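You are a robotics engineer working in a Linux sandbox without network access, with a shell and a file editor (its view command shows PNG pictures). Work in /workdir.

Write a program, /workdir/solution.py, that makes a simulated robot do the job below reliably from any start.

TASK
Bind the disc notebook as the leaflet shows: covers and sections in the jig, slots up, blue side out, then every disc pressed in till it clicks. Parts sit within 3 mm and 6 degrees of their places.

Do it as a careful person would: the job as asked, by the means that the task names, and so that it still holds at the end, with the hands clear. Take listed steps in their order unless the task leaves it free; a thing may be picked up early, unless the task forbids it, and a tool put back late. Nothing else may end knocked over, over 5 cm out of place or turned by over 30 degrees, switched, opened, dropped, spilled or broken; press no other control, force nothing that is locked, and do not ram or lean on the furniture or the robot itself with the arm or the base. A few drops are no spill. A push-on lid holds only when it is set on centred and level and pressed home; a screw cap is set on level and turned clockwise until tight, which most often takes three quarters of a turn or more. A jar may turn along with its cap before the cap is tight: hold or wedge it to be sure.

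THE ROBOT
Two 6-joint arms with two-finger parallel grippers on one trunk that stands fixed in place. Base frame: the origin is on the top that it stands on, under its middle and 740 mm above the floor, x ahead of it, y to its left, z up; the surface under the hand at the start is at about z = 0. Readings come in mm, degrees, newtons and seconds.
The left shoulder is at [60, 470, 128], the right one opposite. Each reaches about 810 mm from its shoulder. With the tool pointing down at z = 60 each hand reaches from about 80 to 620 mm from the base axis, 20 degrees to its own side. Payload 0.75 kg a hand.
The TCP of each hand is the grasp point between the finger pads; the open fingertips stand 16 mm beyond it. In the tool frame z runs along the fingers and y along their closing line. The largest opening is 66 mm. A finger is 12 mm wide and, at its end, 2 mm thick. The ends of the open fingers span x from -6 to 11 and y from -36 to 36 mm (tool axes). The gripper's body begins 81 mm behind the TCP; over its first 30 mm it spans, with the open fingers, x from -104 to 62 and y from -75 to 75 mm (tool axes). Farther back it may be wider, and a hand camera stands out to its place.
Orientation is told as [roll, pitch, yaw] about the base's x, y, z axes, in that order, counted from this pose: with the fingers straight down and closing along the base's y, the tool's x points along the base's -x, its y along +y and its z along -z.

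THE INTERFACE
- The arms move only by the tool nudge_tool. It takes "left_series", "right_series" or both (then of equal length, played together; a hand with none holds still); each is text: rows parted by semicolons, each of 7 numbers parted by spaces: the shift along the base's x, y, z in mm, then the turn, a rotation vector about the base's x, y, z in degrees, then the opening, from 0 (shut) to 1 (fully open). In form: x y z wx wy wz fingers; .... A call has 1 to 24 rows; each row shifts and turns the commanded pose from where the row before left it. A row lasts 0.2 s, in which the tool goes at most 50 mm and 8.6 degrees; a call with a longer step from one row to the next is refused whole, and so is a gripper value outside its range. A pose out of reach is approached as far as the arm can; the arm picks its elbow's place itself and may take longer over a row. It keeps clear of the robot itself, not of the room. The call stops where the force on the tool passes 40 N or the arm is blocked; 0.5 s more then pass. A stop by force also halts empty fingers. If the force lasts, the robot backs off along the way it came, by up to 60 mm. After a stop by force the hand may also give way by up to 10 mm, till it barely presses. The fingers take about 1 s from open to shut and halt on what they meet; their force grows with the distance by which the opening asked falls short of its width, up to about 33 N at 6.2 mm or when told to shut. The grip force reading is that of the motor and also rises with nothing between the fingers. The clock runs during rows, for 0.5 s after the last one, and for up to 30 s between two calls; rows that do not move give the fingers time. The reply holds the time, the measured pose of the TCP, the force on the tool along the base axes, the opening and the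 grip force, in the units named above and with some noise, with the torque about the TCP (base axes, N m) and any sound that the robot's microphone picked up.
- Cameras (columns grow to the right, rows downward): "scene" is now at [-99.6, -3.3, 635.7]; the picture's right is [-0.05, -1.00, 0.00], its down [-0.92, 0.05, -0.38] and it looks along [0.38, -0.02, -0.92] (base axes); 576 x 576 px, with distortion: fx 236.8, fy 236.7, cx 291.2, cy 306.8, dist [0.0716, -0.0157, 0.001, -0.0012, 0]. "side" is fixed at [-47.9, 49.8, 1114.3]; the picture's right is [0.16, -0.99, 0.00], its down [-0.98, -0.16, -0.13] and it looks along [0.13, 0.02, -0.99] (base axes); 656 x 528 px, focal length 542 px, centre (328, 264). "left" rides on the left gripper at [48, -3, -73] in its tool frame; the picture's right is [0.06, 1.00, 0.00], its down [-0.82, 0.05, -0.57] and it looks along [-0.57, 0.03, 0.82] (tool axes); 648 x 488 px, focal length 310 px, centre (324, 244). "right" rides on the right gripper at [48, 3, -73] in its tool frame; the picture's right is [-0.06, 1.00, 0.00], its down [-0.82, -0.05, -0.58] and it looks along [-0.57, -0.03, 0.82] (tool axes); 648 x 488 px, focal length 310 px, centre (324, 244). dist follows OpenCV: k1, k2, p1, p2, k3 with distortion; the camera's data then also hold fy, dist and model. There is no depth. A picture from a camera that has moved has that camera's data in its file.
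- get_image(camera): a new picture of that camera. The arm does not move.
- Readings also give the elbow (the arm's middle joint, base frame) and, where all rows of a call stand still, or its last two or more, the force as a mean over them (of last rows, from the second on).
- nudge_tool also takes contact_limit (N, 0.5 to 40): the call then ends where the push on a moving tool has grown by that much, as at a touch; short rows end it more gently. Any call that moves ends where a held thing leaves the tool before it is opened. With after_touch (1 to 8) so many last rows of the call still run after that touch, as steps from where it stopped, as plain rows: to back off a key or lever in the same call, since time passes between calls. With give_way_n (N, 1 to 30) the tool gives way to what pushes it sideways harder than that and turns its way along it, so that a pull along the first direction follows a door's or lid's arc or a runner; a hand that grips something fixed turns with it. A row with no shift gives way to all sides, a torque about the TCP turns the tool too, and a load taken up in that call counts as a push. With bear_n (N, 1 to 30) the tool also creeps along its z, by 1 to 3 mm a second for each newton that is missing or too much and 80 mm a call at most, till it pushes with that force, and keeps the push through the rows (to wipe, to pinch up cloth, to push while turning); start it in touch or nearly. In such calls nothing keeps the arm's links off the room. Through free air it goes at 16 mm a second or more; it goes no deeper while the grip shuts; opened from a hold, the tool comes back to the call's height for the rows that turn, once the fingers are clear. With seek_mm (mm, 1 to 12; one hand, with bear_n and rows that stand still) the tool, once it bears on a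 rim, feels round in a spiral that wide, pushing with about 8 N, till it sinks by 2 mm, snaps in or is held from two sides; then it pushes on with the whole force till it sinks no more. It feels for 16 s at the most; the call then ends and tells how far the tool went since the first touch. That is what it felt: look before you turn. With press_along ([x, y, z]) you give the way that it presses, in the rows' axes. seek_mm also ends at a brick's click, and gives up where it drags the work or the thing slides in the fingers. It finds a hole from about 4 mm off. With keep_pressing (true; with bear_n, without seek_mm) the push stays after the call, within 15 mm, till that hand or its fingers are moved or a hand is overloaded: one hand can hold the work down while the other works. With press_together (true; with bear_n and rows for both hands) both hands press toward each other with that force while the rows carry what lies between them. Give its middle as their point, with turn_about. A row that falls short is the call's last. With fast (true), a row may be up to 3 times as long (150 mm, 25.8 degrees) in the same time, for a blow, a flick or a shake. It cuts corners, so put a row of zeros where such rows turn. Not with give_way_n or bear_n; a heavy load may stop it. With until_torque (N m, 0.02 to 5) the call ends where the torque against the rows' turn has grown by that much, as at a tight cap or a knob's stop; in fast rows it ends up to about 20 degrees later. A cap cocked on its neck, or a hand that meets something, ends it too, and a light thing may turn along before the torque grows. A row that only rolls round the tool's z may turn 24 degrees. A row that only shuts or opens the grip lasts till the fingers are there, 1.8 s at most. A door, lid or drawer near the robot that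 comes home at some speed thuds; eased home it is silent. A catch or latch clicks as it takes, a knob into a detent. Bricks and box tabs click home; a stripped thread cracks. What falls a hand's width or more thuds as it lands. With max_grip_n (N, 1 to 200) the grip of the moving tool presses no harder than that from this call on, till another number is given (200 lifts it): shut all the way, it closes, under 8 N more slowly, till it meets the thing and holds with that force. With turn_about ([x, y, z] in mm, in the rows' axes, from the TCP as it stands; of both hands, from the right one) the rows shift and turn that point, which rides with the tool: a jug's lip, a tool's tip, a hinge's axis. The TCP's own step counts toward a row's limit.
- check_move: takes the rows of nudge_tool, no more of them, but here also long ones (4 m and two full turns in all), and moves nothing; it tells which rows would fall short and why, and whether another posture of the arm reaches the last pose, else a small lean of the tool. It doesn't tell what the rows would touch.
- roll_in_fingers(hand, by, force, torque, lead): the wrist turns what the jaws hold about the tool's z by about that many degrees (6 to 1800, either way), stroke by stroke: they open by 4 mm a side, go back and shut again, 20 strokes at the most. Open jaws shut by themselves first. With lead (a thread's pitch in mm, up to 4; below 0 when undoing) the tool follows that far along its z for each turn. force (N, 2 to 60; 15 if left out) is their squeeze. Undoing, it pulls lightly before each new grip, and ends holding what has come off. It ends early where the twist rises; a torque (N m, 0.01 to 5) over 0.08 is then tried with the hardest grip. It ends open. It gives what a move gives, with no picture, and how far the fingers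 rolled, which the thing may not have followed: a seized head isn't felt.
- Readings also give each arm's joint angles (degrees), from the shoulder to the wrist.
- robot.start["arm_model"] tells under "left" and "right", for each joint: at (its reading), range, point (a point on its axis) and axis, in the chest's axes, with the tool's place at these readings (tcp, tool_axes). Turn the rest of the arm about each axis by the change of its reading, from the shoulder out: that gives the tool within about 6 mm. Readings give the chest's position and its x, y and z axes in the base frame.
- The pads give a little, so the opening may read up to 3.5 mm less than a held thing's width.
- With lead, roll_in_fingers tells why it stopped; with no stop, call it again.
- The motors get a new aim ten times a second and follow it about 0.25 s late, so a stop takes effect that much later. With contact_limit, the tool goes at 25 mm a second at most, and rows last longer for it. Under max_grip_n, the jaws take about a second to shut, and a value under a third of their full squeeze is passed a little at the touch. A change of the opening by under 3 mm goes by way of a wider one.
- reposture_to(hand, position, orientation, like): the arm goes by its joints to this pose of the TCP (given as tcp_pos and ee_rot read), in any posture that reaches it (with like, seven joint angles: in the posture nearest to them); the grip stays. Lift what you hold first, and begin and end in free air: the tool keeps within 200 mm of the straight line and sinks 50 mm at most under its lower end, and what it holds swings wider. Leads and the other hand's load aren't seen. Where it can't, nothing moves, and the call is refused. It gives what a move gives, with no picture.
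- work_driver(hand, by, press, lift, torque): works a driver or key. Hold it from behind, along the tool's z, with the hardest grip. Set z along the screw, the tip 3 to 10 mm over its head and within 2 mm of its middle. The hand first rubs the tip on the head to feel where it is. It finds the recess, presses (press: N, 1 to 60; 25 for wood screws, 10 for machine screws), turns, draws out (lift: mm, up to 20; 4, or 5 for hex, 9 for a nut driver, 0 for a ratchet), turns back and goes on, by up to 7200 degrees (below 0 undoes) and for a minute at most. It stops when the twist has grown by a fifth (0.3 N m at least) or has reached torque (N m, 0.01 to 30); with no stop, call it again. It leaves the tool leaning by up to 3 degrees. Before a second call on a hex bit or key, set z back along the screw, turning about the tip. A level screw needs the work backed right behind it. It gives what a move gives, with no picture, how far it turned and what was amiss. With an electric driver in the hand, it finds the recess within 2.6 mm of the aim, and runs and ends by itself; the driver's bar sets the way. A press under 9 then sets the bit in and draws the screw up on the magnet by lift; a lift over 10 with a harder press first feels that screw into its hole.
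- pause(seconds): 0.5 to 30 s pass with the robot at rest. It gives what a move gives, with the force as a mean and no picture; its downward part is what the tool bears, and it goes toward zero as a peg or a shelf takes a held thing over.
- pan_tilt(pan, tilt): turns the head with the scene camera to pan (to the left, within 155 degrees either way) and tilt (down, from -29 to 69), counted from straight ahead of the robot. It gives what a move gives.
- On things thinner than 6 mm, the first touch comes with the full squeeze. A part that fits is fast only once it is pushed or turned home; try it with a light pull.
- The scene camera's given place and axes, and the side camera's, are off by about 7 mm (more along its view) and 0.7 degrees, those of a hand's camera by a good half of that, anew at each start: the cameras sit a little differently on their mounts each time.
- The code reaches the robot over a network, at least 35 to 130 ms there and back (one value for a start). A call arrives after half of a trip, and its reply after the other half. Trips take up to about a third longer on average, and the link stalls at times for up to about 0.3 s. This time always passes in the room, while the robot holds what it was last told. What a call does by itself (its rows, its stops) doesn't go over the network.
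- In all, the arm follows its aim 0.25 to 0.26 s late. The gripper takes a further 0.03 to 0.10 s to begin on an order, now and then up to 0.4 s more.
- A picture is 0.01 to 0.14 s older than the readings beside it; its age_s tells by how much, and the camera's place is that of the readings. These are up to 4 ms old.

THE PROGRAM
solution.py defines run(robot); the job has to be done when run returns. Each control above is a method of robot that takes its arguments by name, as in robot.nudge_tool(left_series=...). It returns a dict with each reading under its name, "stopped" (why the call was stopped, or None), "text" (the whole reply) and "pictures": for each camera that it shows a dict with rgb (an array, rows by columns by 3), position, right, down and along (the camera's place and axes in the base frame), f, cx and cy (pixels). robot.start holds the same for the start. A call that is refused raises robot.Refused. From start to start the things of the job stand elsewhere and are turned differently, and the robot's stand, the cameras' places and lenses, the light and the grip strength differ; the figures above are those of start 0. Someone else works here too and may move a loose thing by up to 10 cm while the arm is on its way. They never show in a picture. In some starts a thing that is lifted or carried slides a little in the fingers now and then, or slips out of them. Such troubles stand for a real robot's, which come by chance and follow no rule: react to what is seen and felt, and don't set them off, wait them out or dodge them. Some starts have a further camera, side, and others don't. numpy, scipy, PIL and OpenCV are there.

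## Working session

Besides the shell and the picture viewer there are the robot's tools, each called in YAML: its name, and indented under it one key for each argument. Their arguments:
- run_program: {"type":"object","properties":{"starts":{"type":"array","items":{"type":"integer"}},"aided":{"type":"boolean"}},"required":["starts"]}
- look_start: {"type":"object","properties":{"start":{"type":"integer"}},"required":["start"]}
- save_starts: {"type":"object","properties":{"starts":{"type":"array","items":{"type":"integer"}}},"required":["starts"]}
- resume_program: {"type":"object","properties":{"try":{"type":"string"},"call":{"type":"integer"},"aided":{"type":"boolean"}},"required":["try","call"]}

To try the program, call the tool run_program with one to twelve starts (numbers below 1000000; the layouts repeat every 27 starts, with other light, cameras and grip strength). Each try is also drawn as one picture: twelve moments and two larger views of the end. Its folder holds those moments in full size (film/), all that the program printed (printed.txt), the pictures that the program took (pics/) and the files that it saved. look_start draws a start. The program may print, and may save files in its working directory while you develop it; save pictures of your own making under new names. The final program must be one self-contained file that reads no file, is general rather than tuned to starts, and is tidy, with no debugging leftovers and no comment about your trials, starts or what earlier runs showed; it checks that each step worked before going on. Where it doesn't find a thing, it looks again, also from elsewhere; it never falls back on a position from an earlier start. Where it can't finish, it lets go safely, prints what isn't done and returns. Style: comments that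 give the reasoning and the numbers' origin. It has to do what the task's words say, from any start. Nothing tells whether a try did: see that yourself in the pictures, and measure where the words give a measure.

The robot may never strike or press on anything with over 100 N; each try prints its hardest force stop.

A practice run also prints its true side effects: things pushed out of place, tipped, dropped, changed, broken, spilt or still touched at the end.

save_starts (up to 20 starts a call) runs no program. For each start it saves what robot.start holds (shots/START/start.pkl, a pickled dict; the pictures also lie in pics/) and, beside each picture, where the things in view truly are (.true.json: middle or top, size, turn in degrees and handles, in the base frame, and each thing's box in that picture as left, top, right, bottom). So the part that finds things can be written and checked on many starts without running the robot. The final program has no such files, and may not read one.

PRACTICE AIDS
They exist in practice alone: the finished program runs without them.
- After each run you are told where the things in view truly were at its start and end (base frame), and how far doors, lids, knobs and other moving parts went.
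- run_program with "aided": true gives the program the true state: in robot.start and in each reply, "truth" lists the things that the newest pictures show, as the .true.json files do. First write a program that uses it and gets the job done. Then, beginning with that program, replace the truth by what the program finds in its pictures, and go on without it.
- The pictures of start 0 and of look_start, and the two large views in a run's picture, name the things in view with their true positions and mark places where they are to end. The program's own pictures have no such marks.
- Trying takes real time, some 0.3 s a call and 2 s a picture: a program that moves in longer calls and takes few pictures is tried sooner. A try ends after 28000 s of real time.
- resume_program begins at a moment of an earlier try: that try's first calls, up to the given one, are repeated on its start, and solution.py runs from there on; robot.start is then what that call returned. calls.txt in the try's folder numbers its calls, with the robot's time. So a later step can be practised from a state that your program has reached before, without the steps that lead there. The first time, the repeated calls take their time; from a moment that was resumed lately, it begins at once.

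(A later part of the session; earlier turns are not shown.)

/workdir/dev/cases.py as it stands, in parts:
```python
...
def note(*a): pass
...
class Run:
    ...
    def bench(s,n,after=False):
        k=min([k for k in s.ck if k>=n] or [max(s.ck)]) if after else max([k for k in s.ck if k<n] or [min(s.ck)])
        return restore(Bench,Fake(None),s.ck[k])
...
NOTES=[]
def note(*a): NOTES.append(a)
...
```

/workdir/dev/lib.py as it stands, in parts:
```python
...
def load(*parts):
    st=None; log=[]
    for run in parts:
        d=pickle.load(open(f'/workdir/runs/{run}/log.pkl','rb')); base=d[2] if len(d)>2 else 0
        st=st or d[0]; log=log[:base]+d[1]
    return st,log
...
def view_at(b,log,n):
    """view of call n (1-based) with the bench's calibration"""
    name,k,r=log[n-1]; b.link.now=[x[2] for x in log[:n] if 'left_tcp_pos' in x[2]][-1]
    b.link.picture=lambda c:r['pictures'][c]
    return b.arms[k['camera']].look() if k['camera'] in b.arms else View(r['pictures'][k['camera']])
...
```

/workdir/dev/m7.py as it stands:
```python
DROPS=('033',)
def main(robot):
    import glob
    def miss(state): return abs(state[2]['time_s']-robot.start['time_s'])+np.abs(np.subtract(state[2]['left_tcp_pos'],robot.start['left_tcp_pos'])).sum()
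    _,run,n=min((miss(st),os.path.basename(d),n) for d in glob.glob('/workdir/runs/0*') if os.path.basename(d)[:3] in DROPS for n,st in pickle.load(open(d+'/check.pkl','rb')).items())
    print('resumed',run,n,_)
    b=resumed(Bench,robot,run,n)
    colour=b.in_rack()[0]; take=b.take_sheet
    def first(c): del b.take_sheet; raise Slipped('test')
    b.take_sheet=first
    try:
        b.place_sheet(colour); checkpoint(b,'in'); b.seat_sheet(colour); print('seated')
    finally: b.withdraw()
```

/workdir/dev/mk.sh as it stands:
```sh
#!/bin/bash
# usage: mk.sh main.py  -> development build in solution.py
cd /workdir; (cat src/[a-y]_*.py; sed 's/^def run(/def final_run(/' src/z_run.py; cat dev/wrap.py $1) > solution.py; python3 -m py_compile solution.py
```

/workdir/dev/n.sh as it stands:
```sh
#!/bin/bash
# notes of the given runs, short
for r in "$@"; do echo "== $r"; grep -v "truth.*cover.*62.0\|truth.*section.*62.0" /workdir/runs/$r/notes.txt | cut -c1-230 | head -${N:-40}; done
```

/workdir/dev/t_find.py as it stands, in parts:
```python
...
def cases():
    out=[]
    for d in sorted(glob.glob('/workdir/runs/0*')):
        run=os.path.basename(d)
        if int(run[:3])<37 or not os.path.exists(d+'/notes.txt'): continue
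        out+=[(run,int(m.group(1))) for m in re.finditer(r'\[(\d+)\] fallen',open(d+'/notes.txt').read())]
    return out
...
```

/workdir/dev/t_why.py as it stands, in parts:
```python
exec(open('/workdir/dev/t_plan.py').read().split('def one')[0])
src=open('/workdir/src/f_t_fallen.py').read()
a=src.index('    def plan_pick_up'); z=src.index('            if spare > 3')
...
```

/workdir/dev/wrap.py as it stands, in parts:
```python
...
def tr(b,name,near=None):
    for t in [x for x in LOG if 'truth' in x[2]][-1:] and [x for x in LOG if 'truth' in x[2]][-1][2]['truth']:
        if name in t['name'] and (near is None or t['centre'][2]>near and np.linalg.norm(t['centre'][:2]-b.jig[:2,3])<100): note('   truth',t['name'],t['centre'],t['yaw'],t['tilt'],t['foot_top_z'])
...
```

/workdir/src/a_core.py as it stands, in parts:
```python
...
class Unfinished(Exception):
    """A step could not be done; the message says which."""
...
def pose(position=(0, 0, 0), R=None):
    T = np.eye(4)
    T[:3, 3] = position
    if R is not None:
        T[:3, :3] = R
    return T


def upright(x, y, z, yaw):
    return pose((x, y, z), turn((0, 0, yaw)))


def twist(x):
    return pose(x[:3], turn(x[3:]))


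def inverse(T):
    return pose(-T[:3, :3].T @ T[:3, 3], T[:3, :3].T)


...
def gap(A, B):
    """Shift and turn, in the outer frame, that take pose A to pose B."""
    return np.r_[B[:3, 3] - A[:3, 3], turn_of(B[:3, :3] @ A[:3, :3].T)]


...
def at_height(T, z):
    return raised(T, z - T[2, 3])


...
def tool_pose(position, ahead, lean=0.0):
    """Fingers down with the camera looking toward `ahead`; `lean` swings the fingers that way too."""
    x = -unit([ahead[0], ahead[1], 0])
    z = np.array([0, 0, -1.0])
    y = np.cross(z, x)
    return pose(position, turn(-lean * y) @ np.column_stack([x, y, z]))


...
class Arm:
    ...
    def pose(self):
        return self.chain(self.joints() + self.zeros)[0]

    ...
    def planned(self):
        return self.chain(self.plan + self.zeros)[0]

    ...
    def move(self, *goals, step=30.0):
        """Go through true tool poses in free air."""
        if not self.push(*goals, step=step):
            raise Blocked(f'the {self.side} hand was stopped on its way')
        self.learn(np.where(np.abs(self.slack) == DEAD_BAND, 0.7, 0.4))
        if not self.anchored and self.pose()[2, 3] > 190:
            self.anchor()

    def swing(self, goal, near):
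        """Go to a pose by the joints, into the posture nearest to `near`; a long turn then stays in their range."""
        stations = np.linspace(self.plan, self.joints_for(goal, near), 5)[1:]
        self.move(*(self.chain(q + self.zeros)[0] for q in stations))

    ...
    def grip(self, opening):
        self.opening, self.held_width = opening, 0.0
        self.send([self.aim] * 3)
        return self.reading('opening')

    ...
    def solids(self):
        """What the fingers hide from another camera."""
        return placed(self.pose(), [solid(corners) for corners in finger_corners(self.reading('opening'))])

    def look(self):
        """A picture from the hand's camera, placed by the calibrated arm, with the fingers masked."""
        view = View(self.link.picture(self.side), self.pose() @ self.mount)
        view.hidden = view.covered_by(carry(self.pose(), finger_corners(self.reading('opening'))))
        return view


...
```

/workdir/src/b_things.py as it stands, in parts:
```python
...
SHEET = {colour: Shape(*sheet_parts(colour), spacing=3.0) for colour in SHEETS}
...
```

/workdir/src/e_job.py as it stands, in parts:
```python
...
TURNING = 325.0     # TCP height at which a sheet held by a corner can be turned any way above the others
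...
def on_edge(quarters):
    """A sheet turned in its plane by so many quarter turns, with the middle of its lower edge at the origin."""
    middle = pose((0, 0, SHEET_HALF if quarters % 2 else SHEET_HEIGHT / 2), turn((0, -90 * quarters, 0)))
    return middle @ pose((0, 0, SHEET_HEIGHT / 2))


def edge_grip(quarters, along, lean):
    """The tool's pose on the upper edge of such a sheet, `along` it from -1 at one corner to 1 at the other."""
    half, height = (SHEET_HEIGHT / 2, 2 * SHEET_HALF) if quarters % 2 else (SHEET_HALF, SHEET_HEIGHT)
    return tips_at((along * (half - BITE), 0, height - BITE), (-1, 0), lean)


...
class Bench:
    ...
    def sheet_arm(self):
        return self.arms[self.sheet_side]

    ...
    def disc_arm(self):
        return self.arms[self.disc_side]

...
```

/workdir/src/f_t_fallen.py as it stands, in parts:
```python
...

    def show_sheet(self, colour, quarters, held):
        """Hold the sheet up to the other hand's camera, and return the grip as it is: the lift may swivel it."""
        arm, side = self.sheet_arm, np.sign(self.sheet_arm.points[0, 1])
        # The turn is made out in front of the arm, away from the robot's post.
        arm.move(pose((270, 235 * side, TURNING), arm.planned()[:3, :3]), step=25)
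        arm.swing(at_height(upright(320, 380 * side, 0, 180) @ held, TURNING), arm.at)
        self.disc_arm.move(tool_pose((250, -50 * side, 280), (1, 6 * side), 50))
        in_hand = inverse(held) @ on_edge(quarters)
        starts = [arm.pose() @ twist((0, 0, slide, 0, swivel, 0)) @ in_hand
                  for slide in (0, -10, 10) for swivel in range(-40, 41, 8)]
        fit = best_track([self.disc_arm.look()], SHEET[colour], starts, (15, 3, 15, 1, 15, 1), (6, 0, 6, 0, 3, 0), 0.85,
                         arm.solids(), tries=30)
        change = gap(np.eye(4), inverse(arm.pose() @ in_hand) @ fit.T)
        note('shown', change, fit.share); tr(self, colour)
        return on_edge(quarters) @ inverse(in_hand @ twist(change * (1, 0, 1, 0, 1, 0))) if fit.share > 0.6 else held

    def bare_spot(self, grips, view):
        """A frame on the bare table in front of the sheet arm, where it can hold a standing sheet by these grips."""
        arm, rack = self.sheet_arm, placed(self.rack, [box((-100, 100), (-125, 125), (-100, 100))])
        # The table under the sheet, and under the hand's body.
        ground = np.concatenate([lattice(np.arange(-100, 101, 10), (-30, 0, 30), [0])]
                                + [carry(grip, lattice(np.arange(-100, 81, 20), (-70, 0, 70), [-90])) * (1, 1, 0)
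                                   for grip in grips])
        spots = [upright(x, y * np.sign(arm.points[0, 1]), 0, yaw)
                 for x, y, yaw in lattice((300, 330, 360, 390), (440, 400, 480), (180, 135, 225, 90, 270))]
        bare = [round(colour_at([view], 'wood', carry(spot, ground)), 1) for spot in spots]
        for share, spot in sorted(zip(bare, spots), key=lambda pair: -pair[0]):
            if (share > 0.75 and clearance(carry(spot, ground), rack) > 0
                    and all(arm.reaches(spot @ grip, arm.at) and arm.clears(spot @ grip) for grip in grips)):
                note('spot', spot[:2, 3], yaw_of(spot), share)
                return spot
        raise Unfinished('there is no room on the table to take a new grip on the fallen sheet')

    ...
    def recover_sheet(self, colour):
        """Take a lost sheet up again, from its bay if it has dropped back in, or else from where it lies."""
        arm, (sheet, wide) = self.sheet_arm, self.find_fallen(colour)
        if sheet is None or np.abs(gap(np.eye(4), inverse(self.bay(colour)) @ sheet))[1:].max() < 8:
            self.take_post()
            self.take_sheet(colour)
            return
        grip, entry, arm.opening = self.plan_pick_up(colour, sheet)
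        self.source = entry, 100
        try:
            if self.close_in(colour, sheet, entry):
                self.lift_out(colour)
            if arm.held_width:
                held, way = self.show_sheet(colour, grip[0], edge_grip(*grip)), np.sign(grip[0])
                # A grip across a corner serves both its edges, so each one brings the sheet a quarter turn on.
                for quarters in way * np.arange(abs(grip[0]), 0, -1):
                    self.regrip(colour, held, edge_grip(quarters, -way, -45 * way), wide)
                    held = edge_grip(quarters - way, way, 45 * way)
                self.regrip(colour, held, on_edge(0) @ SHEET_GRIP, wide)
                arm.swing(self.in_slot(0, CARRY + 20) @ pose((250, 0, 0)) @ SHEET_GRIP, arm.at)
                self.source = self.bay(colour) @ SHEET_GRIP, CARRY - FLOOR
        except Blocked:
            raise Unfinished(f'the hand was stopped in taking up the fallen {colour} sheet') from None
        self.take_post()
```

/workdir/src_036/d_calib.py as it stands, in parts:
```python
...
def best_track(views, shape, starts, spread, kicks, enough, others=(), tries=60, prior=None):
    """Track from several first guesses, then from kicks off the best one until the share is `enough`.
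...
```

View /workdir/pics/z.png

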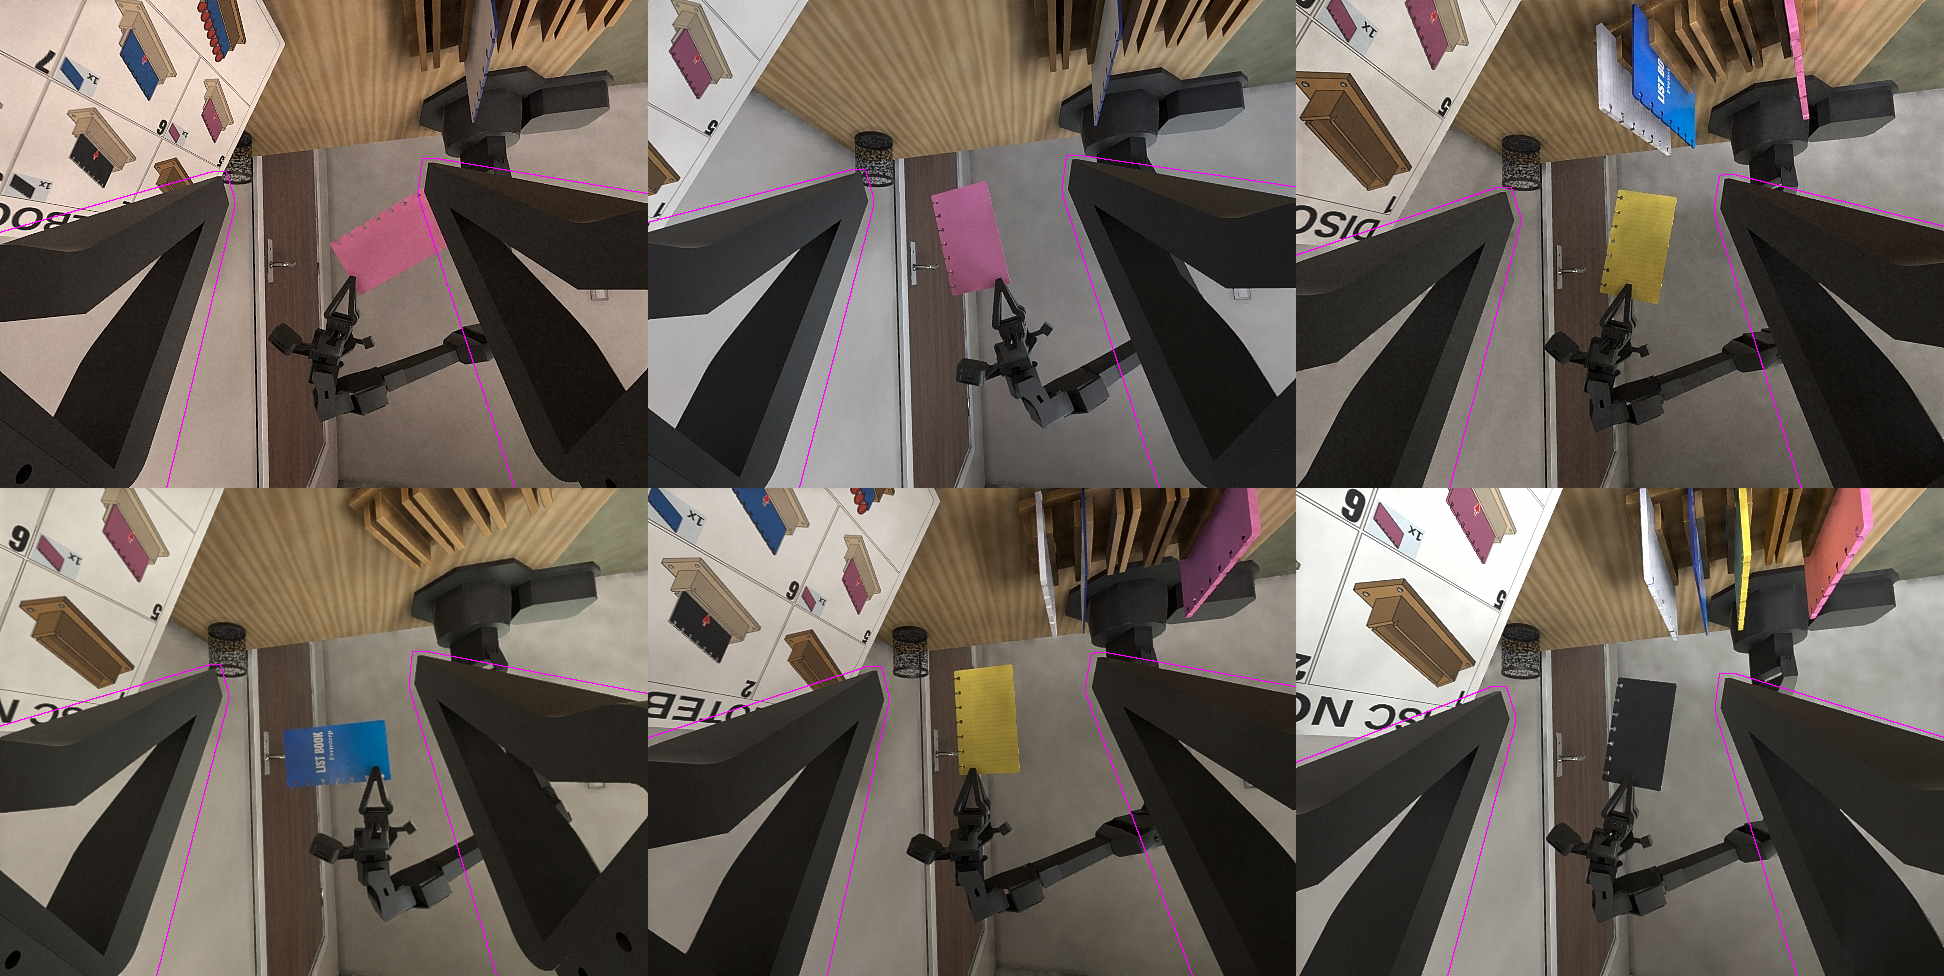

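```bash
cd /workdir && grep -n "def best_track" -A22 src/a_core.py && cat dev/ed.py && python3 - <<'E'
exec(open('dev/ed.py').read())
f='src/f_t_fallen.py'
s=open(f).read()
a=s.index("    def show_sheet("); b=s.index("    def bare_spot(")
s=s[:a]+'''    def show_sheet(self, colour, grip):
        """Hold the sheet up to the other hand's camera, since the lift may swivel it between the pads.

        Returns by how many quarter turns it now hangs from upright, and the tool's pose on it (see on_edge).
        """
        arm, side = self.sheet_arm, np.sign(self.sheet_arm.points[0, 1])
        # The turn is made out in front of the arm, away from the robot's post.
        arm.move(pose((270, 235 * side, TURNING), arm.planned()[:3, :3]), step=25)
        arm.swing(at_height(upright(320, 380 * side, 0, 180) @ edge_grip(*grip), TURNING), arm.at)
        in_hand = inverse(edge_grip(*grip)) @ on_edge(grip[0])
        starts = [arm.pose() @ twist((0, 0, slide, 0, swivel, 0)) @ in_hand
                  for slide in (0, -10, 10) for swivel in range(-88, 89, 8)]
        for x, z in ((250, 280), (200, 310), (320, 250)):
            self.disc_arm.move(tool_pose((x, -50 * side, z), (310 - x, 430 * side), 50))
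            fit = best_track([self.disc_arm.look()], SHEET[colour], starts, (15, 3, 15, 1, 15, 1), (6, 0, 6, 0, 3, 0),
                             0.85, arm.solids(), tries=30)
            change = gap(np.eye(4), inverse(arm.pose() @ in_hand) @ fit.T)
            note('shown', change, fit.share)
            tr(self, colour)
            if fit.share > 0.6:
                tool = inverse(in_hand @ twist(change * (1, 0, 1, 0, 1, 0)))
                # The edge to stand it on: with the fingers well downward, and with few turns to follow.
                quarters = min((0, 1, -1, 2), key=lambda q: (on_edge(q) @ tool)[2, 2] + abs(q) / 4)
                return quarters, on_edge(quarters) @ tool
        raise Unfinished(f'the {colour} sheet was not seen in the hand')

'''+s[b:]
s=s.replace('''                held, way = self.show_sheet(colour, grip[0], edge_grip(*grip)), np.sign(grip[0])
                # A grip across a corner serves both its edges, so each one brings the sheet a quarter turn on.
                for quarters in way * np.arange(abs(grip[0]), 0, -1):
''','''                turns, held = self.show_sheet(colour, grip)
                way = np.sign(turns)
                # A grip across a corner serves both its edges, so each one brings the sheet a quarter turn on.
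                for quarters in way * np.arange(abs(turns), 0, -1):
''')
open(f,'w').write(s)
E
dev/mk.sh dev/m7.py
```

```text
(no output)
```

resume_program:
  try: "033_start105"
  call: 191
  aided: true

```text
start 105: the program ran to its end; ended at 490 s after 88 calls; force stops 0; side effects: none; picture: runs/048_start105/film.png
truly, at the start (base frame, mm): black back cover middle [45.0, 194.0, 62.0], turned -81.0 degrees; yellow leaf section middle [91.0, 202.0, 62.0], turned -81.0 degrees; white leaf section middle [180.0, 215.0, 62.0], turned -81.0 degrees; pink leaf section middle [2.0, 188.0, 62.0], turned -81.0 degrees; blue front cover middle [137.0, 209.0, 62.0], turned -81.0 degrees; binding disc middle [59.0, -202.0, 32.0], turned -72.0 degrees; binding disc middle [71.0, -240.0, 32.0], turned -72.0 degrees; binding disc middle [84.0, -278.0, 32.0], turned -72.0 degrees; binding disc middle [96.0, -316.0, 32.0], turned -72.0 degrees; binding disc middle [132.0, -199.0, 32.0], turned -72.0 degrees; binding disc middle [144.0, -237.0, 32.0], turned -72.0 degrees; binding disc middle [156.0, -275.0, 32.0], turned -72.0 degrees; disc notebook leaflet middle [458.0, 18.0, 133.0], turned -88.0 degrees; disc stand middle [110.0, -248.0, 11.0], turned -72.0 degrees; sheet rack middle [91.0, 202.0, 21.0], turned -81.0 degrees; left clip middle [539.0, -453.0, 64.0], turned to -0.0 degrees (shut 0.0, open 100.0)
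truly, at the end (base frame, mm): black back cover middle [216.0, -50.0, 62.0], turned -90.0 degrees; yellow leaf section middle [211.0, -50.0, 62.0], turned -90.0 degrees; white leaf section middle [205.0, -50.0, 62.0], turned -90.0 degrees; pink leaf section middle [247.0, 337.0, 10.0], turned -128.0 degrees; blue front cover middle [132.0, 208.0, 62.0], turned -82.0 degrees; binding disc middle [59.0, -202.0, 32.0], turned -72.0 degrees; binding disc middle [71.0, -240.0, 32.0], turned -72.0 degrees; binding disc middle [84.0, -278.0, 32.0], turned -72.0 degrees; binding disc middle [96.0, -316.0, 32.0], turned -72.0 degrees; binding disc middle [132.0, -199.0, 32.0], turned -72.0 degrees; binding disc middle [144.0, -237.0, 32.0], turned -72.0 degrees; binding disc middle [156.0, -275.0, 32.0], turned -72.0 degrees; left clip middle [539.0, -453.0, 64.0], turned to -0.0 degrees (shut 0.0, open 100.0); disc stand middle [110.0, -248.0, 11.0], turned -72.0 degrees; box lid middle [560.0, -550.0, 78.0], turned -78.0 degrees; pen pot middle [560.0, 470.0, 49.0], turned -90.0 degrees
truly, parts that move: left clip turns from 0 (shut) to 100 (open) degrees: -0 at the start, -0 to -0 on the way, -0 at the end
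resumed 033_start105 191 0.29999999999998295
The pink sheet slipped out of the hand.
The pink sheet slipped out of the hand.
Traceback (most recent call last):
  File "solution.py", line 2086, in main
    b.place_sheet(colour); checkpoint(b,'in'); b.seat_sheet(colour); print('seated')
    ~~~~~~~~~~~~~^^^^^^^^
  File "solution.py", line 1521, in place_sheet
    (self.recover_sheet if lost else self.take_sheet)(colour)
    ~~~~~~~~~~~~~~~~~~~~~~~~~~~~~~~~~~~~~~~~~~~~~~~~~^^^^^^^^
  File "solution.py", line 1737, in recover_sheet
    grip, entry, arm.opening = self.plan_pick_up(colour, sheet)
                               ~~~~~~~~~~~~~~~~~^^^^^^^^^^^^^^^
  File "solution.py", line 1642, in plan_pick_up
    raise Unfinished(f'the {colour} sheet has fallen where the hand cannot take it')
<run_path>.Unfinished: the pink sheet has fallen where the hand cannot take it
```

```bash
cd /workdir && N=40 dev/n.sh 048_start105; grep -n "def best_track" -A22 src/*.py | cut -c1-150; grep -n "def show_sheet" -A28 src/f_t_fallen.py
```

```text
== 048_start105
[191] slipped
[216] fallen [154.36 192.57  81.28] [-0.52 -0.08  0.85] 0.76 [ 1.47 -0.05]
[216]    truth pink leaf section [158.0, 192.0, 82.0] -81.0 32 [38.0, 125.0]
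[216] jolt [-1.20 -1.79  0.11  0.18  0.16 -0.46] 0.71
[216] options 25
[218] plan 3.74 [  1.00   1.00 -15.00] 0 50 entry [155.04 270.78  66.74] [-0.38 -0.69 -0.61] 41.63 7.97 [  19.65   -9.12  153.36   59.77   65.00 -165.71]
[227] last look [ 1.20 -0.17 -0.45  0.25  0.01  0.30] 0.99
[232] taken 29.1
[238] lifted 5.4
[238]    truth pink leaf section [161.0, 228.0, 233.0] -50.0 89 [148.0, 318.0]
[243] shown [77.67 -2.06 32.70 -0.64 27.23  0.21] 0.46
[243]    truth pink leaf section [228.0, 380.0, 258.0] 179.0 153 [173.0, 344.0]
[245] spot [300.00 440.00] 180.0 1.0
[248] TEXT the left upper arm leant on something, up to 6 N
[248] stood [ 4.87  1.81 -3.93 -0.00 -1.07  0.63] [8.0, -0.5, 6.5]
[249]    truth pink leaf section [196.0, 433.0, 133.0] -174.0 178 [81.0, 186.0]
[250] TEXT heard: thud
[253] slipped
[277] fallen [244.28 336.79   9.83] [-0.80  0.61  0.01] 0.7 [ 1.59 -0.15]
[277]    truth pink leaf section [247.0, 337.0, 10.0] -128.0 90 [0.0, 19.0]
[277] jolt [-0.81 -0.52  0.52  0.00 -0.16 -0.11] 0.8
[277] options 0
Traceback (most recent call last):
  File "solution.py", line 2063, in run
    try: main(r)
         ~~~~^^^
  File "solution.py", line 2086, in main
    b.place_sheet(colour); checkpoint(b,'in'); b.seat_sheet(colour); print('seated')
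    ~~~~~~~~~~~~~^^^^^^^^
  File "solution.py", line 1521, in place_sheet
    (self.recover_sheet if lost else self.take_sheet)(colour)
    ~~~~~~~~~~~~~~~~~~~~~~~~~~~~~~~~~~~~~~~~~~~~~~~~~^^^^^^^^
  File "solution.py", line 1737, in recover_sheet
    grip, entry, arm.opening = self.plan_pick_up(colour, sheet)
                               ~~~~~~~~~~~~~~~~~^^^^^^^^^^^^^^^
  File "solution.py", line 1642, in plan_pick_up
    raise Unfinished(f'the {colour} sheet has fallen where the hand cannot take it')
<run_path>.Unfinished: the pink sheet has fallen where the hand cannot take it
src/d_calib.py:26:def best_track(views, shape, starts, spread, kicks, enough, others=(), tries=60, prior=None):
src/d_calib.py-27-    """Track from several first guesses, then from kicks off the best one until the share is `enough`.
src/d_calib.py-28-
src/d_calib.py-29-    Parallel edges a few millimetres apart trap a single fit; a kick of that size frees it. With a
src/d_calib.py-30-    `prior`, a fit far from that pose has to be clearly better to count.
src/d_calib.py-31-    """
src/d_calib.py-32-    def attempt(T):
src/d_calib.py-33-        return track(views, shape, T, spread, (8, 6, 4, 3, 2, 2), others, prior)
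src/d_calib.py-34-
src/d_calib.py-35-    def merit(fit):
src/d_calib.py-36-        drift = 0 if prior is None else np.linalg.norm(gap(np.eye(4), inverse(prior) @ fit.T) / spread)
src/d_calib.py-37-        return fit.share - 0.02 * drift
src/d_calib.py-38-
src/d_calib.py-39-    best = max(map(attempt, starts), key=merit)
src/d_calib.py-40-    for kick in np.random.default_rng(0).normal(size=(tries, 6)):
src/d_calib.py-41-        if best.share >= enough:
src/d_calib.py-42-            break
src/d_calib.py-43-        best = max(best, attempt(best.T @ twist(kick * kicks)), key=merit)
src/d_calib.py-44-    return best
src/d_calib.py-45-
src/d_calib.py-46-
src/d_calib.py-47-def lock_on_jig(view, guess):
src/d_calib.py-48-    """The jig's pose in a near view whose camera may be off by centimetres and degrees."""
135:    def show_sheet(self, colour, quarters, held):
136-        """Hold the sheet up to the other hand's camera, and return the grip as it is: the lift may swivel it."""
137-        arm, side = self.sheet_arm, np.sign(self.sheet_arm.points[0, 1])
138-        # The turn is made out in front of the arm, away from the robot's post.
139-        arm.move(pose((270, 235 * side, TURNING), arm.planned()[:3, :3]), step=25)
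140-        arm.swing(at_height(upright(320, 380 * side, 0, 180) @ held, TURNING), arm.at)
141-        self.disc_arm.move(tool_pose((250, -50 * side, 280), (1, 6 * side), 50))
142-        in_hand = inverse(held) @ on_edge(quarters)
143-        starts = [arm.pose() @ twist((0, 0, slide, 0, swivel, 0)) @ in_hand
144-                  for slide in (0, -10, 10) for swivel in range(-40, 41, 8)]
145-        fit = best_track([self.disc_arm.look()], SHEET[colour], starts, (15, 3, 15, 1, 15, 1), (6, 0, 6, 0, 3, 0), 0.85,
146-                         arm.solids(), tries=30)
147-        change = gap(np.eye(4), inverse(arm.pose() @ in_hand) @ fit.T)
148-        note('shown', change, fit.share); tr(self, colour)
149-        return on_edge(quarters) @ inverse(in_hand @ twist(change * (1, 0, 1, 0, 1, 0))) if fit.share > 0.6 else held
150-
151-    def bare_spot(self, grips, view):
152-        """A frame on the bare table in front of the sheet arm, where it can hold a standing sheet by these grips."""
153-        arm, rack = self.sheet_arm, placed(self.rack, [box((-100, 100), (-125, 125), (-100, 100))])
154-        # The table under the sheet, and under the hand's body.
155-        ground = np.concatenate([lattice(np.arange(-100, 101, 10), (-30, 0, 30), [0])]
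156-                                + [carry(grip, lattice(np.arange(-100, 81, 20), (-70, 0, 70), [-90])) * (1, 1, 0)
157-                                   for grip in grips])
158-        spots = [upright(x, y * np.sign(arm.points[0, 1]), 0, yaw)
159-                 for x, y, yaw in lattice((300, 330, 360, 390), (440, 400, 480), (180, 135, 225, 90, 270))]
160-        bare = [round(colour_at([view], 'wood', carry(spot, ground)), 1) for spot in spots]
161-        for share, spot in sorted(zip(bare, spots), key=lambda pair: -pair[0]):
162-            if (share > 0.75 and clearance(carry(spot, ground), rack) > 0
163-                    and all(arm.reaches(spot @ grip, arm.at) and arm.clears(spot @ grip) for grip in grips)):
```

```bash
cd /workdir && python3 - <<'E'
f='src/f_t_fallen.py'
s=open(f).read()
a=s.index("    def show_sheet("); b=s.index("    def bare_spot(")
s=s[:a]+'''    def show_sheet(self, colour, grip):
        """Hold the sheet up to the other hand's camera, since the lift may swivel it between the pads.

        Returns by how many quarter turns it now hangs from upright, and the tool's pose on it (see on_edge).
        """
        arm, side = self.sheet_arm, np.sign(self.sheet_arm.points[0, 1])
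        # The turn is made out in front of the arm, away from the robot's post.
        arm.move(pose((270, 235 * side, TURNING), arm.planned()[:3, :3]), step=25)
        arm.swing(at_height(upright(320, 380 * side, 0, 180) @ edge_grip(*grip), TURNING), arm.at)
        in_hand = inverse(edge_grip(*grip)) @ on_edge(grip[0])
        starts = [arm.pose() @ twist((0, 0, slide, 0, swivel, 0)) @ in_hand
                  for slide in (0, -10, 10) for swivel in range(-88, 89, 8)]
        for x, z in ((250, 280), (200, 310), (320, 250)):
            self.disc_arm.move(tool_pose((x, -50 * side, z), (310 - x, 430 * side), 50))
            fit = best_track([self.disc_arm.look()], SHEET[colour], starts, (15, 3, 15, 1, 15, 1), (6, 0, 6, 0, 3, 0),
                             0.85, arm.solids(), tries=30)
            change = gap(np.eye(4), inverse(arm.pose() @ in_hand) @ fit.T)
            note('shown', change, fit.share)
            tr(self, colour)
            if fit.share > 0.6:
                tool = inverse(in_hand @ twist(change * (1, 0, 1, 0, 1, 0)))
                # The edge to stand it on: with the fingers well downward, and with few turns to follow.
                quarters = min((0, 1, -1, 2), key=lambda q: (on_edge(q) @ tool)[2, 2] + abs(q) / 4)
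                return quarters, on_edge(quarters) @ tool
        raise Unfinished(f'the {colour} sheet was not seen in the hand')

'''+s[b:]
old='''                held, way = self.show_sheet(colour, grip[0], edge_grip(*grip)), np.sign(grip[0])
                # A grip across a corner serves both its edges, so each one brings the sheet a quarter turn on.
                for quarters in way * np.arange(abs(grip[0]), 0, -1):
'''
assert old in s
s=s.replace(old,'''                turns, held = self.show_sheet(colour, grip)
                way = np.sign(turns)
                # A grip across a corner serves both its edges, so each one brings the sheet a quarter turn on.
                for quarters in way * np.arange(abs(turns), 0, -1):
''')
open(f,'w').write(s)
E
dev/mk.sh dev/m7.py; grep -c "range(-88, 89, 8)" solution.py
cat > dev/t_show.py <<'E'
exec(open('/workdir/dev/cases.py').read())
for run,base,n,grip,colour in [('046_start105','033_start105',243,(1,1,-15),'pink'),('048_start105','033_start105',243,(1,1,-15),'pink'),('047_start108','033_start108',258,(1,1,15),'pink'),('044_start111','033_start111',155,(1,0,-15),'yellow'),('045_start112','033_start112',276,(0,1,0),'blue'),('040_start102','033_start102',153,(1,-1,0),'yellow'),('041_start101','033_start101',131,(1,0,-15),'black')]:
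    st,log=load(base,run); R=Run(base); n0=pickle.load(open(f'runs/{run}/log.pkl','rb'))[2]; b=R.bench(n0+1)
    v=view_at(b,log,n); b.disc_arm.look=lambda: v
    for a in b.arms.values(): a.move=a.swing=lambda *a,**k: None
    def tr(*a): pass
    t=time.time()
    try: q,held=b.show_sheet(colour,grip); print(run,q,held[:3,3],held[:3,2],NOTES[-1],round(time.time()-t,1))
    except Unfinished as e: print(run,e,NOTES[-1])
E
python3 dev/t_show.py
```

```text
1
046_start105 1 [ 25.53   0.00 186.37] [-0.74  0.00 -0.67] ('shown', array([ -31.81,    0.30, -121.59,    0.07,  -62.93,   -0.10]), 0.9795918367346939) 0.9
048_start105 1 [ 24.49   0.00 188.86] [-0.74  0.00 -0.67] ('shown', array([ -31.88,   -0.31, -124.55,    0.00,  -63.07,   -0.06]), 0.9897959183673469) 0.8
047_start108 1 [ 32.61   0.00 180.80] [-0.09  0.00 -1.00] ('shown', array([ 4.40,  4.64, 19.22, -0.68,  9.59,  0.40]), 0.9825581395348837) 0.8
044_start111 1 [ -0.16   0.00 169.61] [ 0.03  0.00 -1.00] ('shown', array([-10.09,   1.68, -13.10,  -0.11, -13.18,  -0.03]), 0.9941176470588236) 0.8
045_start112 0 [67.75  0.00 90.80] [ 0.03  0.00 -1.00] ('shown', array([-5.13, -1.90,  3.33, -0.45,  1.81, -0.04]), 0.9906542056074766) 0.8
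040_start102 1 [-28.10   0.00 181.83] [ 0.01  0.00 -1.00] ('shown', array([-11.66,   3.57,   1.29,  -0.19,   0.43,   0.16]), 1.0) 0.8
041_start101 1 [ -2.18   0.00 175.87] [ 0.04  0.00 -1.00] ('shown', array([-15.38,  -0.35, -15.29,   0.29, -12.46,   0.02]), 0.9941520467836257) 0.9
```

resume_program:
  try: "033_start105"
  call: 191
  aided: true

```text
start 105: the program ran to its end; ended at 562 s after 112 calls; force stops 0; side effects: none; picture: runs/049_start105/film.png
truly, at the start (base frame, mm): black back cover middle [45.0, 194.0, 62.0], turned -81.0 degrees; yellow leaf section middle [91.0, 202.0, 62.0], turned -81.0 degrees; white leaf section middle [180.0, 215.0, 62.0], turned -81.0 degrees; pink leaf section middle [2.0, 188.0, 62.0], turned -81.0 degrees; blue front cover middle [137.0, 209.0, 62.0], turned -81.0 degrees; binding disc middle [59.0, -202.0, 32.0], turned -72.0 degrees; binding disc middle [71.0, -240.0, 32.0], turned -72.0 degrees; binding disc middle [84.0, -278.0, 32.0], turned -72.0 degrees; binding disc middle [96.0, -316.0, 32.0], turned -72.0 degrees; binding disc middle [132.0, -199.0, 32.0], turned -72.0 degrees; binding disc middle [144.0, -237.0, 32.0], turned -72.0 degrees; binding disc middle [156.0, -275.0, 32.0], turned -72.0 degrees; disc notebook leaflet middle [458.0, 18.0, 133.0], turned -88.0 degrees; disc stand middle [110.0, -248.0, 11.0], turned -72.0 degrees; sheet rack middle [91.0, 202.0, 21.0], turned -81.0 degrees; left clip middle [539.0, -453.0, 64.0], turned to -0.0 degrees (shut 0.0, open 100.0)
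truly, at the end (base frame, mm): black back cover middle [215.0, -50.0, 62.0], turned -90.0 degrees; yellow leaf section middle [211.0, -50.0, 62.0], turned -90.0 degrees; white leaf section middle [205.0, -50.0, 62.0], turned -90.0 degrees; pink leaf section middle [199.0, -50.0, 62.0], turned -90.0 degrees; blue front cover middle [132.0, 210.0, 62.0], turned -82.0 degrees; binding disc middle [59.0, -202.0, 32.0], turned -72.0 degrees; binding disc middle [71.0, -240.0, 32.0], turned -72.0 degrees; binding disc middle [84.0, -278.0, 32.0], turned -72.0 degrees; binding disc middle [96.0, -316.0, 32.0], turned -72.0 degrees; binding disc middle [132.0, -199.0, 32.0], turned -72.0 degrees; binding disc middle [144.0, -237.0, 32.0], turned -72.0 degrees; binding disc middle [156.0, -275.0, 32.0], turned -72.0 degrees; left clip middle [539.0, -453.0, 64.0], turned to -0.0 degrees (shut 0.0, open 100.0); disc stand middle [110.0, -248.0, 11.0], turned -72.0 degrees; box lid middle [560.0, -550.0, 78.0], turned -78.0 degrees; pen pot middle [560.0, 470.0, 49.0], turned -90.0 degrees
truly, parts that move: left clip turns from 0 (shut) to 100 (open) degrees: -0 at the start, -0 to -0 on the way, -0 at the end
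resumed 033_start105 191 0.29999999999998295
The pink sheet slipped out of the hand.
seated
```

resume_program:
  try: "033_start100"
  call: 71
  aided: true

```text
start 100: the program ran to its end; ended at 188 s after 47 calls; force stops 0; side effects: none; picture: runs/050_start100/film.png
truly, at the start (base frame, mm): black back cover middle [106.0, 210.0, 62.0], turned -64.0 degrees; yellow leaf section middle [147.0, 231.0, 62.0], turned -64.0 degrees; white leaf section middle [228.0, 270.0, 62.0], turned -64.0 degrees; pink leaf section middle [67.0, 191.0, 62.0], turned -64.0 degrees; blue front cover middle [189.0, 251.0, 62.0], turned -64.0 degrees; binding disc middle [50.0, -214.0, 32.0], turned -112.0 degrees; binding disc middle [35.0, -251.0, 32.0], turned -112.0 degrees; binding disc middle [20.0, -288.0, 32.0], turned -112.0 degrees; binding disc middle [5.0, -325.0, 32.0], turned -112.0 degrees; binding disc middle [108.0, -258.0, 32.0], turned -112.0 degrees; binding disc middle [93.0, -295.0, 32.0], turned -112.0 degrees; binding disc middle [78.0, -333.0, 32.0], turned -112.0 degrees; disc notebook leaflet middle [432.0, -33.0, 133.0], turned -83.0 degrees; sheet rack middle [147.0, 231.0, 21.0], turned -64.0 degrees; left clip middle [540.0, -453.0, 64.0], turned to -0.0 degrees (shut 0.0, open 100.0); disc stand middle [59.0, -282.0, 11.0], turned -112.0 degrees
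truly, at the end (base frame, mm): black back cover middle [206.0, 147.0, 97.0], turned -88.0 degrees; yellow leaf section middle [147.0, 231.0, 62.0], turned -64.0 degrees; white leaf section middle [228.0, 270.0, 62.0], turned -64.0 degrees; pink leaf section middle [67.0, 191.0, 62.0], turned -64.0 degrees; blue front cover middle [189.0, 253.0, 62.0], turned -64.0 degrees; binding disc middle [50.0, -214.0, 32.0], turned -112.0 degrees; binding disc middle [35.0, -251.0, 32.0], turned -112.0 degrees; binding disc middle [20.0, -288.0, 32.0], turned -112.0 degrees; binding disc middle [5.0, -325.0, 32.0], turned -112.0 degrees; binding disc middle [108.0, -258.0, 32.0], turned -112.0 degrees; binding disc middle [93.0, -295.0, 32.0], turned -112.0 degrees; binding disc middle [78.0, -333.0, 32.0], turned -112.0 degrees; sheet rack middle [147.0, 231.0, 21.0], turned -64.0 degrees; left clip middle [540.0, -453.0, 64.0], turned to -0.0 degrees (shut 0.0, open 100.0); disc stand middle [59.0, -282.0, 11.0], turned -112.0 degrees; pen pot middle [560.0, 470.0, 49.0], turned -90.0 degrees
truly, parts that move: left clip turns from 0 (shut) to 100 (open) degrees: -0 at the start, -0 to -0 on the way, -0 at the end
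resumed 033_start100 71 0.3999999999999915
The black sheet slipped out of the hand.
Traceback (most recent call last):
  File "solution.py", line 1521, in place_sheet
    (self.recover_sheet if lost else self.take_sheet)(colour)
    ~~~~~~~~~~~~~~~~~~~~~~~~~~~~~~~~~~~~~~~~~~~~~~~~~^^^^^^^^
  File "solution.py", line 1745, in recover_sheet
    self.take_sheet(colour)
    ~~~~~~~~~~~~~~~^^^^^^^^
  File "solution.py", line 1359, in take_sheet
    grip = self.hover_over_sheet(colour)
  File "solution.py", line 1354, in hover_over_sheet
    raise Unfinished(f'the {colour} sheet was not found')
<run_path>.Unfinished: the black sheet was not found
```

resume_program:
  try: "033_start103"
  call: 205
  aided: true

```text
start 103: the program ran to its end; ended at 543 s after 99 calls; force stops 0; side effects: none; picture: runs/051_start103/film.png
truly, at the start (base frame, mm): black back cover middle [36.0, 262.0, 62.0], turned -101.0 degrees; yellow leaf section middle [81.0, 252.0, 62.0], turned -101.0 degrees; white leaf section middle [170.0, 235.0, 62.0], turned -101.0 degrees; pink leaf section middle [-7.0, 270.0, 62.0], turned -101.0 degrees; blue front cover middle [127.0, 243.0, 62.0], turned -101.0 degrees; binding disc middle [45.0, -227.0, 32.0], turned -93.0 degrees; binding disc middle [43.0, -267.0, 32.0], turned -93.0 degrees; binding disc middle [40.0, -307.0, 32.0], turned -93.0 degrees; binding disc middle [38.0, -347.0, 32.0], turned -93.0 degrees; binding disc middle [114.0, -251.0, 32.0], turned -93.0 degrees; binding disc middle [111.0, -291.0, 32.0], turned -93.0 degrees; binding disc middle [109.0, -331.0, 32.0], turned -93.0 degrees; disc notebook leaflet middle [374.0, -106.0, 133.0], turned -76.0 degrees; disc stand middle [75.0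, -289.0, 11.0], turned -93.0 degrees; sheet rack middle [81.0, 252.0, 21.0], turned -101.0 degrees; left clip middle [490.0, -453.0, 64.0], turned to -0.0 degrees (shut 0.0, open 100.0)
truly, at the end (base frame, mm): black back cover middle [163.0, -50.0, 62.0], turned -90.0 degrees; yellow leaf section middle [159.0, -50.0, 62.0], turned -90.0 degrees; white leaf section middle [153.0, -50.0, 62.0], turned -90.0 degrees; pink leaf section middle [147.0, -50.0, 62.0], turned -90.0 degrees; blue front cover middle [126.0, 243.0, 62.0], turned -101.0 degrees; binding disc middle [45.0, -227.0, 32.0], turned -93.0 degrees; binding disc middle [43.0, -267.0, 32.0], turned -93.0 degrees; binding disc middle [40.0, -307.0, 32.0], turned -93.0 degrees; binding disc middle [38.0, -347.0, 32.0], turned -93.0 degrees; binding disc middle [114.0, -251.0, 32.0], turned -93.0 degrees; binding disc middle [111.0, -291.0, 32.0], turned -93.0 degrees; binding disc middle [109.0, -331.0, 32.0], turned -93.0 degrees; left clip middle [490.0, -453.0, 64.0], turned to -0.0 degrees (shut 0.0, open 100.0); box lid middle [510.0, -550.0, 78.0], turned -78.0 degrees; pen pot middle [510.0, 470.0, 49.0], turned -90.0 degrees; clip box middle [510.0, -550.0, 38.0], turned -78.0 degrees
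truly, parts that move: left clip turns from 0 (shut) to 100 (open) degrees: -0 at the start, -0 to -0 on the way, -0 at the end
resumed 033_start103 205 0.39999999999997726
The pink sheet slipped out of the hand.
seated
```

resume_program:
  try: "033_start107"
  call: 101
  aided: true

```text
start 107: the program ran to its end; ended at 357 s after 101 calls; force stops 0; side effects: none; picture: runs/052_start107/film.png
truly, at the start (base frame, mm): black back cover middle [144.0, 226.0, 62.0], turned -98.0 degrees; yellow leaf section middle [190.0, 220.0, 62.0], turned -98.0 degrees; white leaf section middle [279.0, 208.0, 62.0], turned -98.0 degrees; pink leaf section middle [101.0, 232.0, 62.0], turned -98.0 degrees; blue front cover middle [236.0, 214.0, 62.0], turned -98.0 degrees; binding disc middle [152.0, -224.0, 32.0], turned -91.0 degrees; binding disc middle [151.0, -264.0, 32.0], turned -91.0 degrees; binding disc middle [150.0, -304.0, 32.0], turned -91.0 degrees; binding disc middle [149.0, -344.0, 32.0], turned -91.0 degrees; binding disc middle [221.0, -246.0, 32.0], turned -91.0 degrees; binding disc middle [220.0, -286.0, 32.0], turned -91.0 degrees; binding disc middle [219.0, -326.0, 32.0], turned -91.0 degrees; disc notebook leaflet middle [426.0, -99.0, 133.0], turned -88.0 degrees; disc stand middle [184.0, -285.0, 11.0], turned -91.0 degrees; sheet rack middle [190.0, 220.0, 21.0], turned -98.0 degrees; left clip middle [539.0, -453.0, 64.0], turned to -0.0 degrees (shut 0.0, open 100.0)
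truly, at the end (base frame, mm): black back cover middle [214.0, -50.0, 62.0], turned -90.0 degrees; yellow leaf section middle [210.0, -50.0, 62.0], turned -90.0 degrees; white leaf section middle [279.0, 208.0, 62.0], turned -98.0 degrees; pink leaf section middle [101.0, 232.0, 62.0], turned -98.0 degrees; blue front cover middle [235.0, 214.0, 62.0], turned -98.0 degrees; binding disc middle [152.0, -224.0, 32.0], turned -91.0 degrees; binding disc middle [151.0, -264.0, 32.0], turned -91.0 degrees; binding disc middle [150.0, -304.0, 32.0], turned -91.0 degrees; binding disc middle [149.0, -344.0, 32.0], turned -91.0 degrees; binding disc middle [221.0, -246.0, 32.0], turned -91.0 degrees; binding disc middle [220.0, -286.0, 32.0], turned -91.0 degrees; binding disc middle [219.0, -326.0, 32.0], turned -91.0 degrees; disc stand middle [184.0, -285.0, 11.0], turned -91.0 degrees; left clip middle [539.0, -453.0, 64.0], turned to -0.0 degrees (shut 0.0, open 100.0); sheet rack middle [190.0, 220.0, 21.0], turned -98.0 degrees; box lid middle [560.0, -550.0, 78.0], turned -78.0 degrees
truly, parts that move: left clip turns from 0 (shut) to 100 (open) degrees: -0 at the start, -0 to -0 on the way, -0 at the end
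resumed 033_start107 101 0.29999999999999005
The yellow sheet slipped out of the hand.
seated
```

resume_program:
  try: "033_start109"
  call: 73
  aided: true

```text
start 109: the program ran to its end; ended at 220 s after 64 calls; force stops 0; side effects: none; picture: runs/053_start109/film.png
truly, at the start (base frame, mm): black back cover middle [41.0, 176.0, 62.0], turned -61.0 degrees; yellow leaf section middle [82.0, 198.0, 62.0], turned -61.0 degrees; white leaf section middle [161.0, 241.0, 62.0], turned -61.0 degrees; pink leaf section middle [3.0, 156.0, 62.0], turned -61.0 degrees; blue front cover middle [123.0, 221.0, 62.0], turned -61.0 degrees; binding disc middle [241.0, -262.0, 32.0], turned -108.0 degrees; binding disc middle [229.0, -300.0, 32.0], turned -108.0 degrees; binding disc middle [216.0, -338.0, 32.0], turned -108.0 degrees; binding disc middle [204.0, -376.0, 32.0], turned -108.0 degrees; binding disc middle [301.0, -302.0, 32.0], turned -108.0 degrees; binding disc middle [289.0, -340.0, 32.0], turned -108.0 degrees; binding disc middle [277.0, -378.0, 32.0], turned -108.0 degrees; pen pot middle [510.0, 470.0, 49.0], turned -90.0 degrees; left clip middle [489.0, -453.0, 64.0], turned to -0.0 degrees (shut 0.0, open 100.0); disc stand middle [255.0, -329.0, 11.0], turned -108.0 degrees; box lid middle [510.0, -550.0, 78.0], turned -78.0 degrees
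truly, at the end (base frame, mm): black back cover middle [167.0, -50.0, 62.0], turned -90.0 degrees; yellow leaf section middle [82.0, 198.0, 62.0], turned -61.0 degrees; white leaf section middle [161.0, 241.0, 62.0], turned -61.0 degrees; pink leaf section middle [3.0, 155.0, 62.0], turned -61.0 degrees; blue front cover middle [121.0, 220.0, 62.0], turned -61.0 degrees; binding disc middle [241.0, -262.0, 32.0], turned -108.0 degrees; binding disc middle [229.0, -300.0, 32.0], turned -108.0 degrees; binding disc middle [216.0, -338.0, 32.0], turned -108.0 degrees; binding disc middle [204.0, -376.0, 32.0], turned -108.0 degrees; binding disc middle [301.0, -302.0, 32.0], turned -108.0 degrees; binding disc middle [289.0, -340.0, 32.0], turned -108.0 degrees; binding disc middle [277.0, -378.0, 32.0], turned -108.0 degrees; disc stand middle [255.0, -329.0, 11.0], turned -108.0 degrees; left clip middle [489.0, -453.0, 64.0], turned to -0.0 degrees (shut 0.0, open 100.0); box lid middle [510.0, -550.0, 78.0], turned -78.0 degrees; pen pot middle [510.0, 470.0, 49.0], turned -90.0 degrees
truly, parts that move: left clip turns from 0 (shut) to 100 (open) degrees: -0 at the start, -0 to -0 on the way, -0 at the end
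resumed 033_start109 73 0.20000000000000284
The black sheet slipped out of the hand.
seated
```

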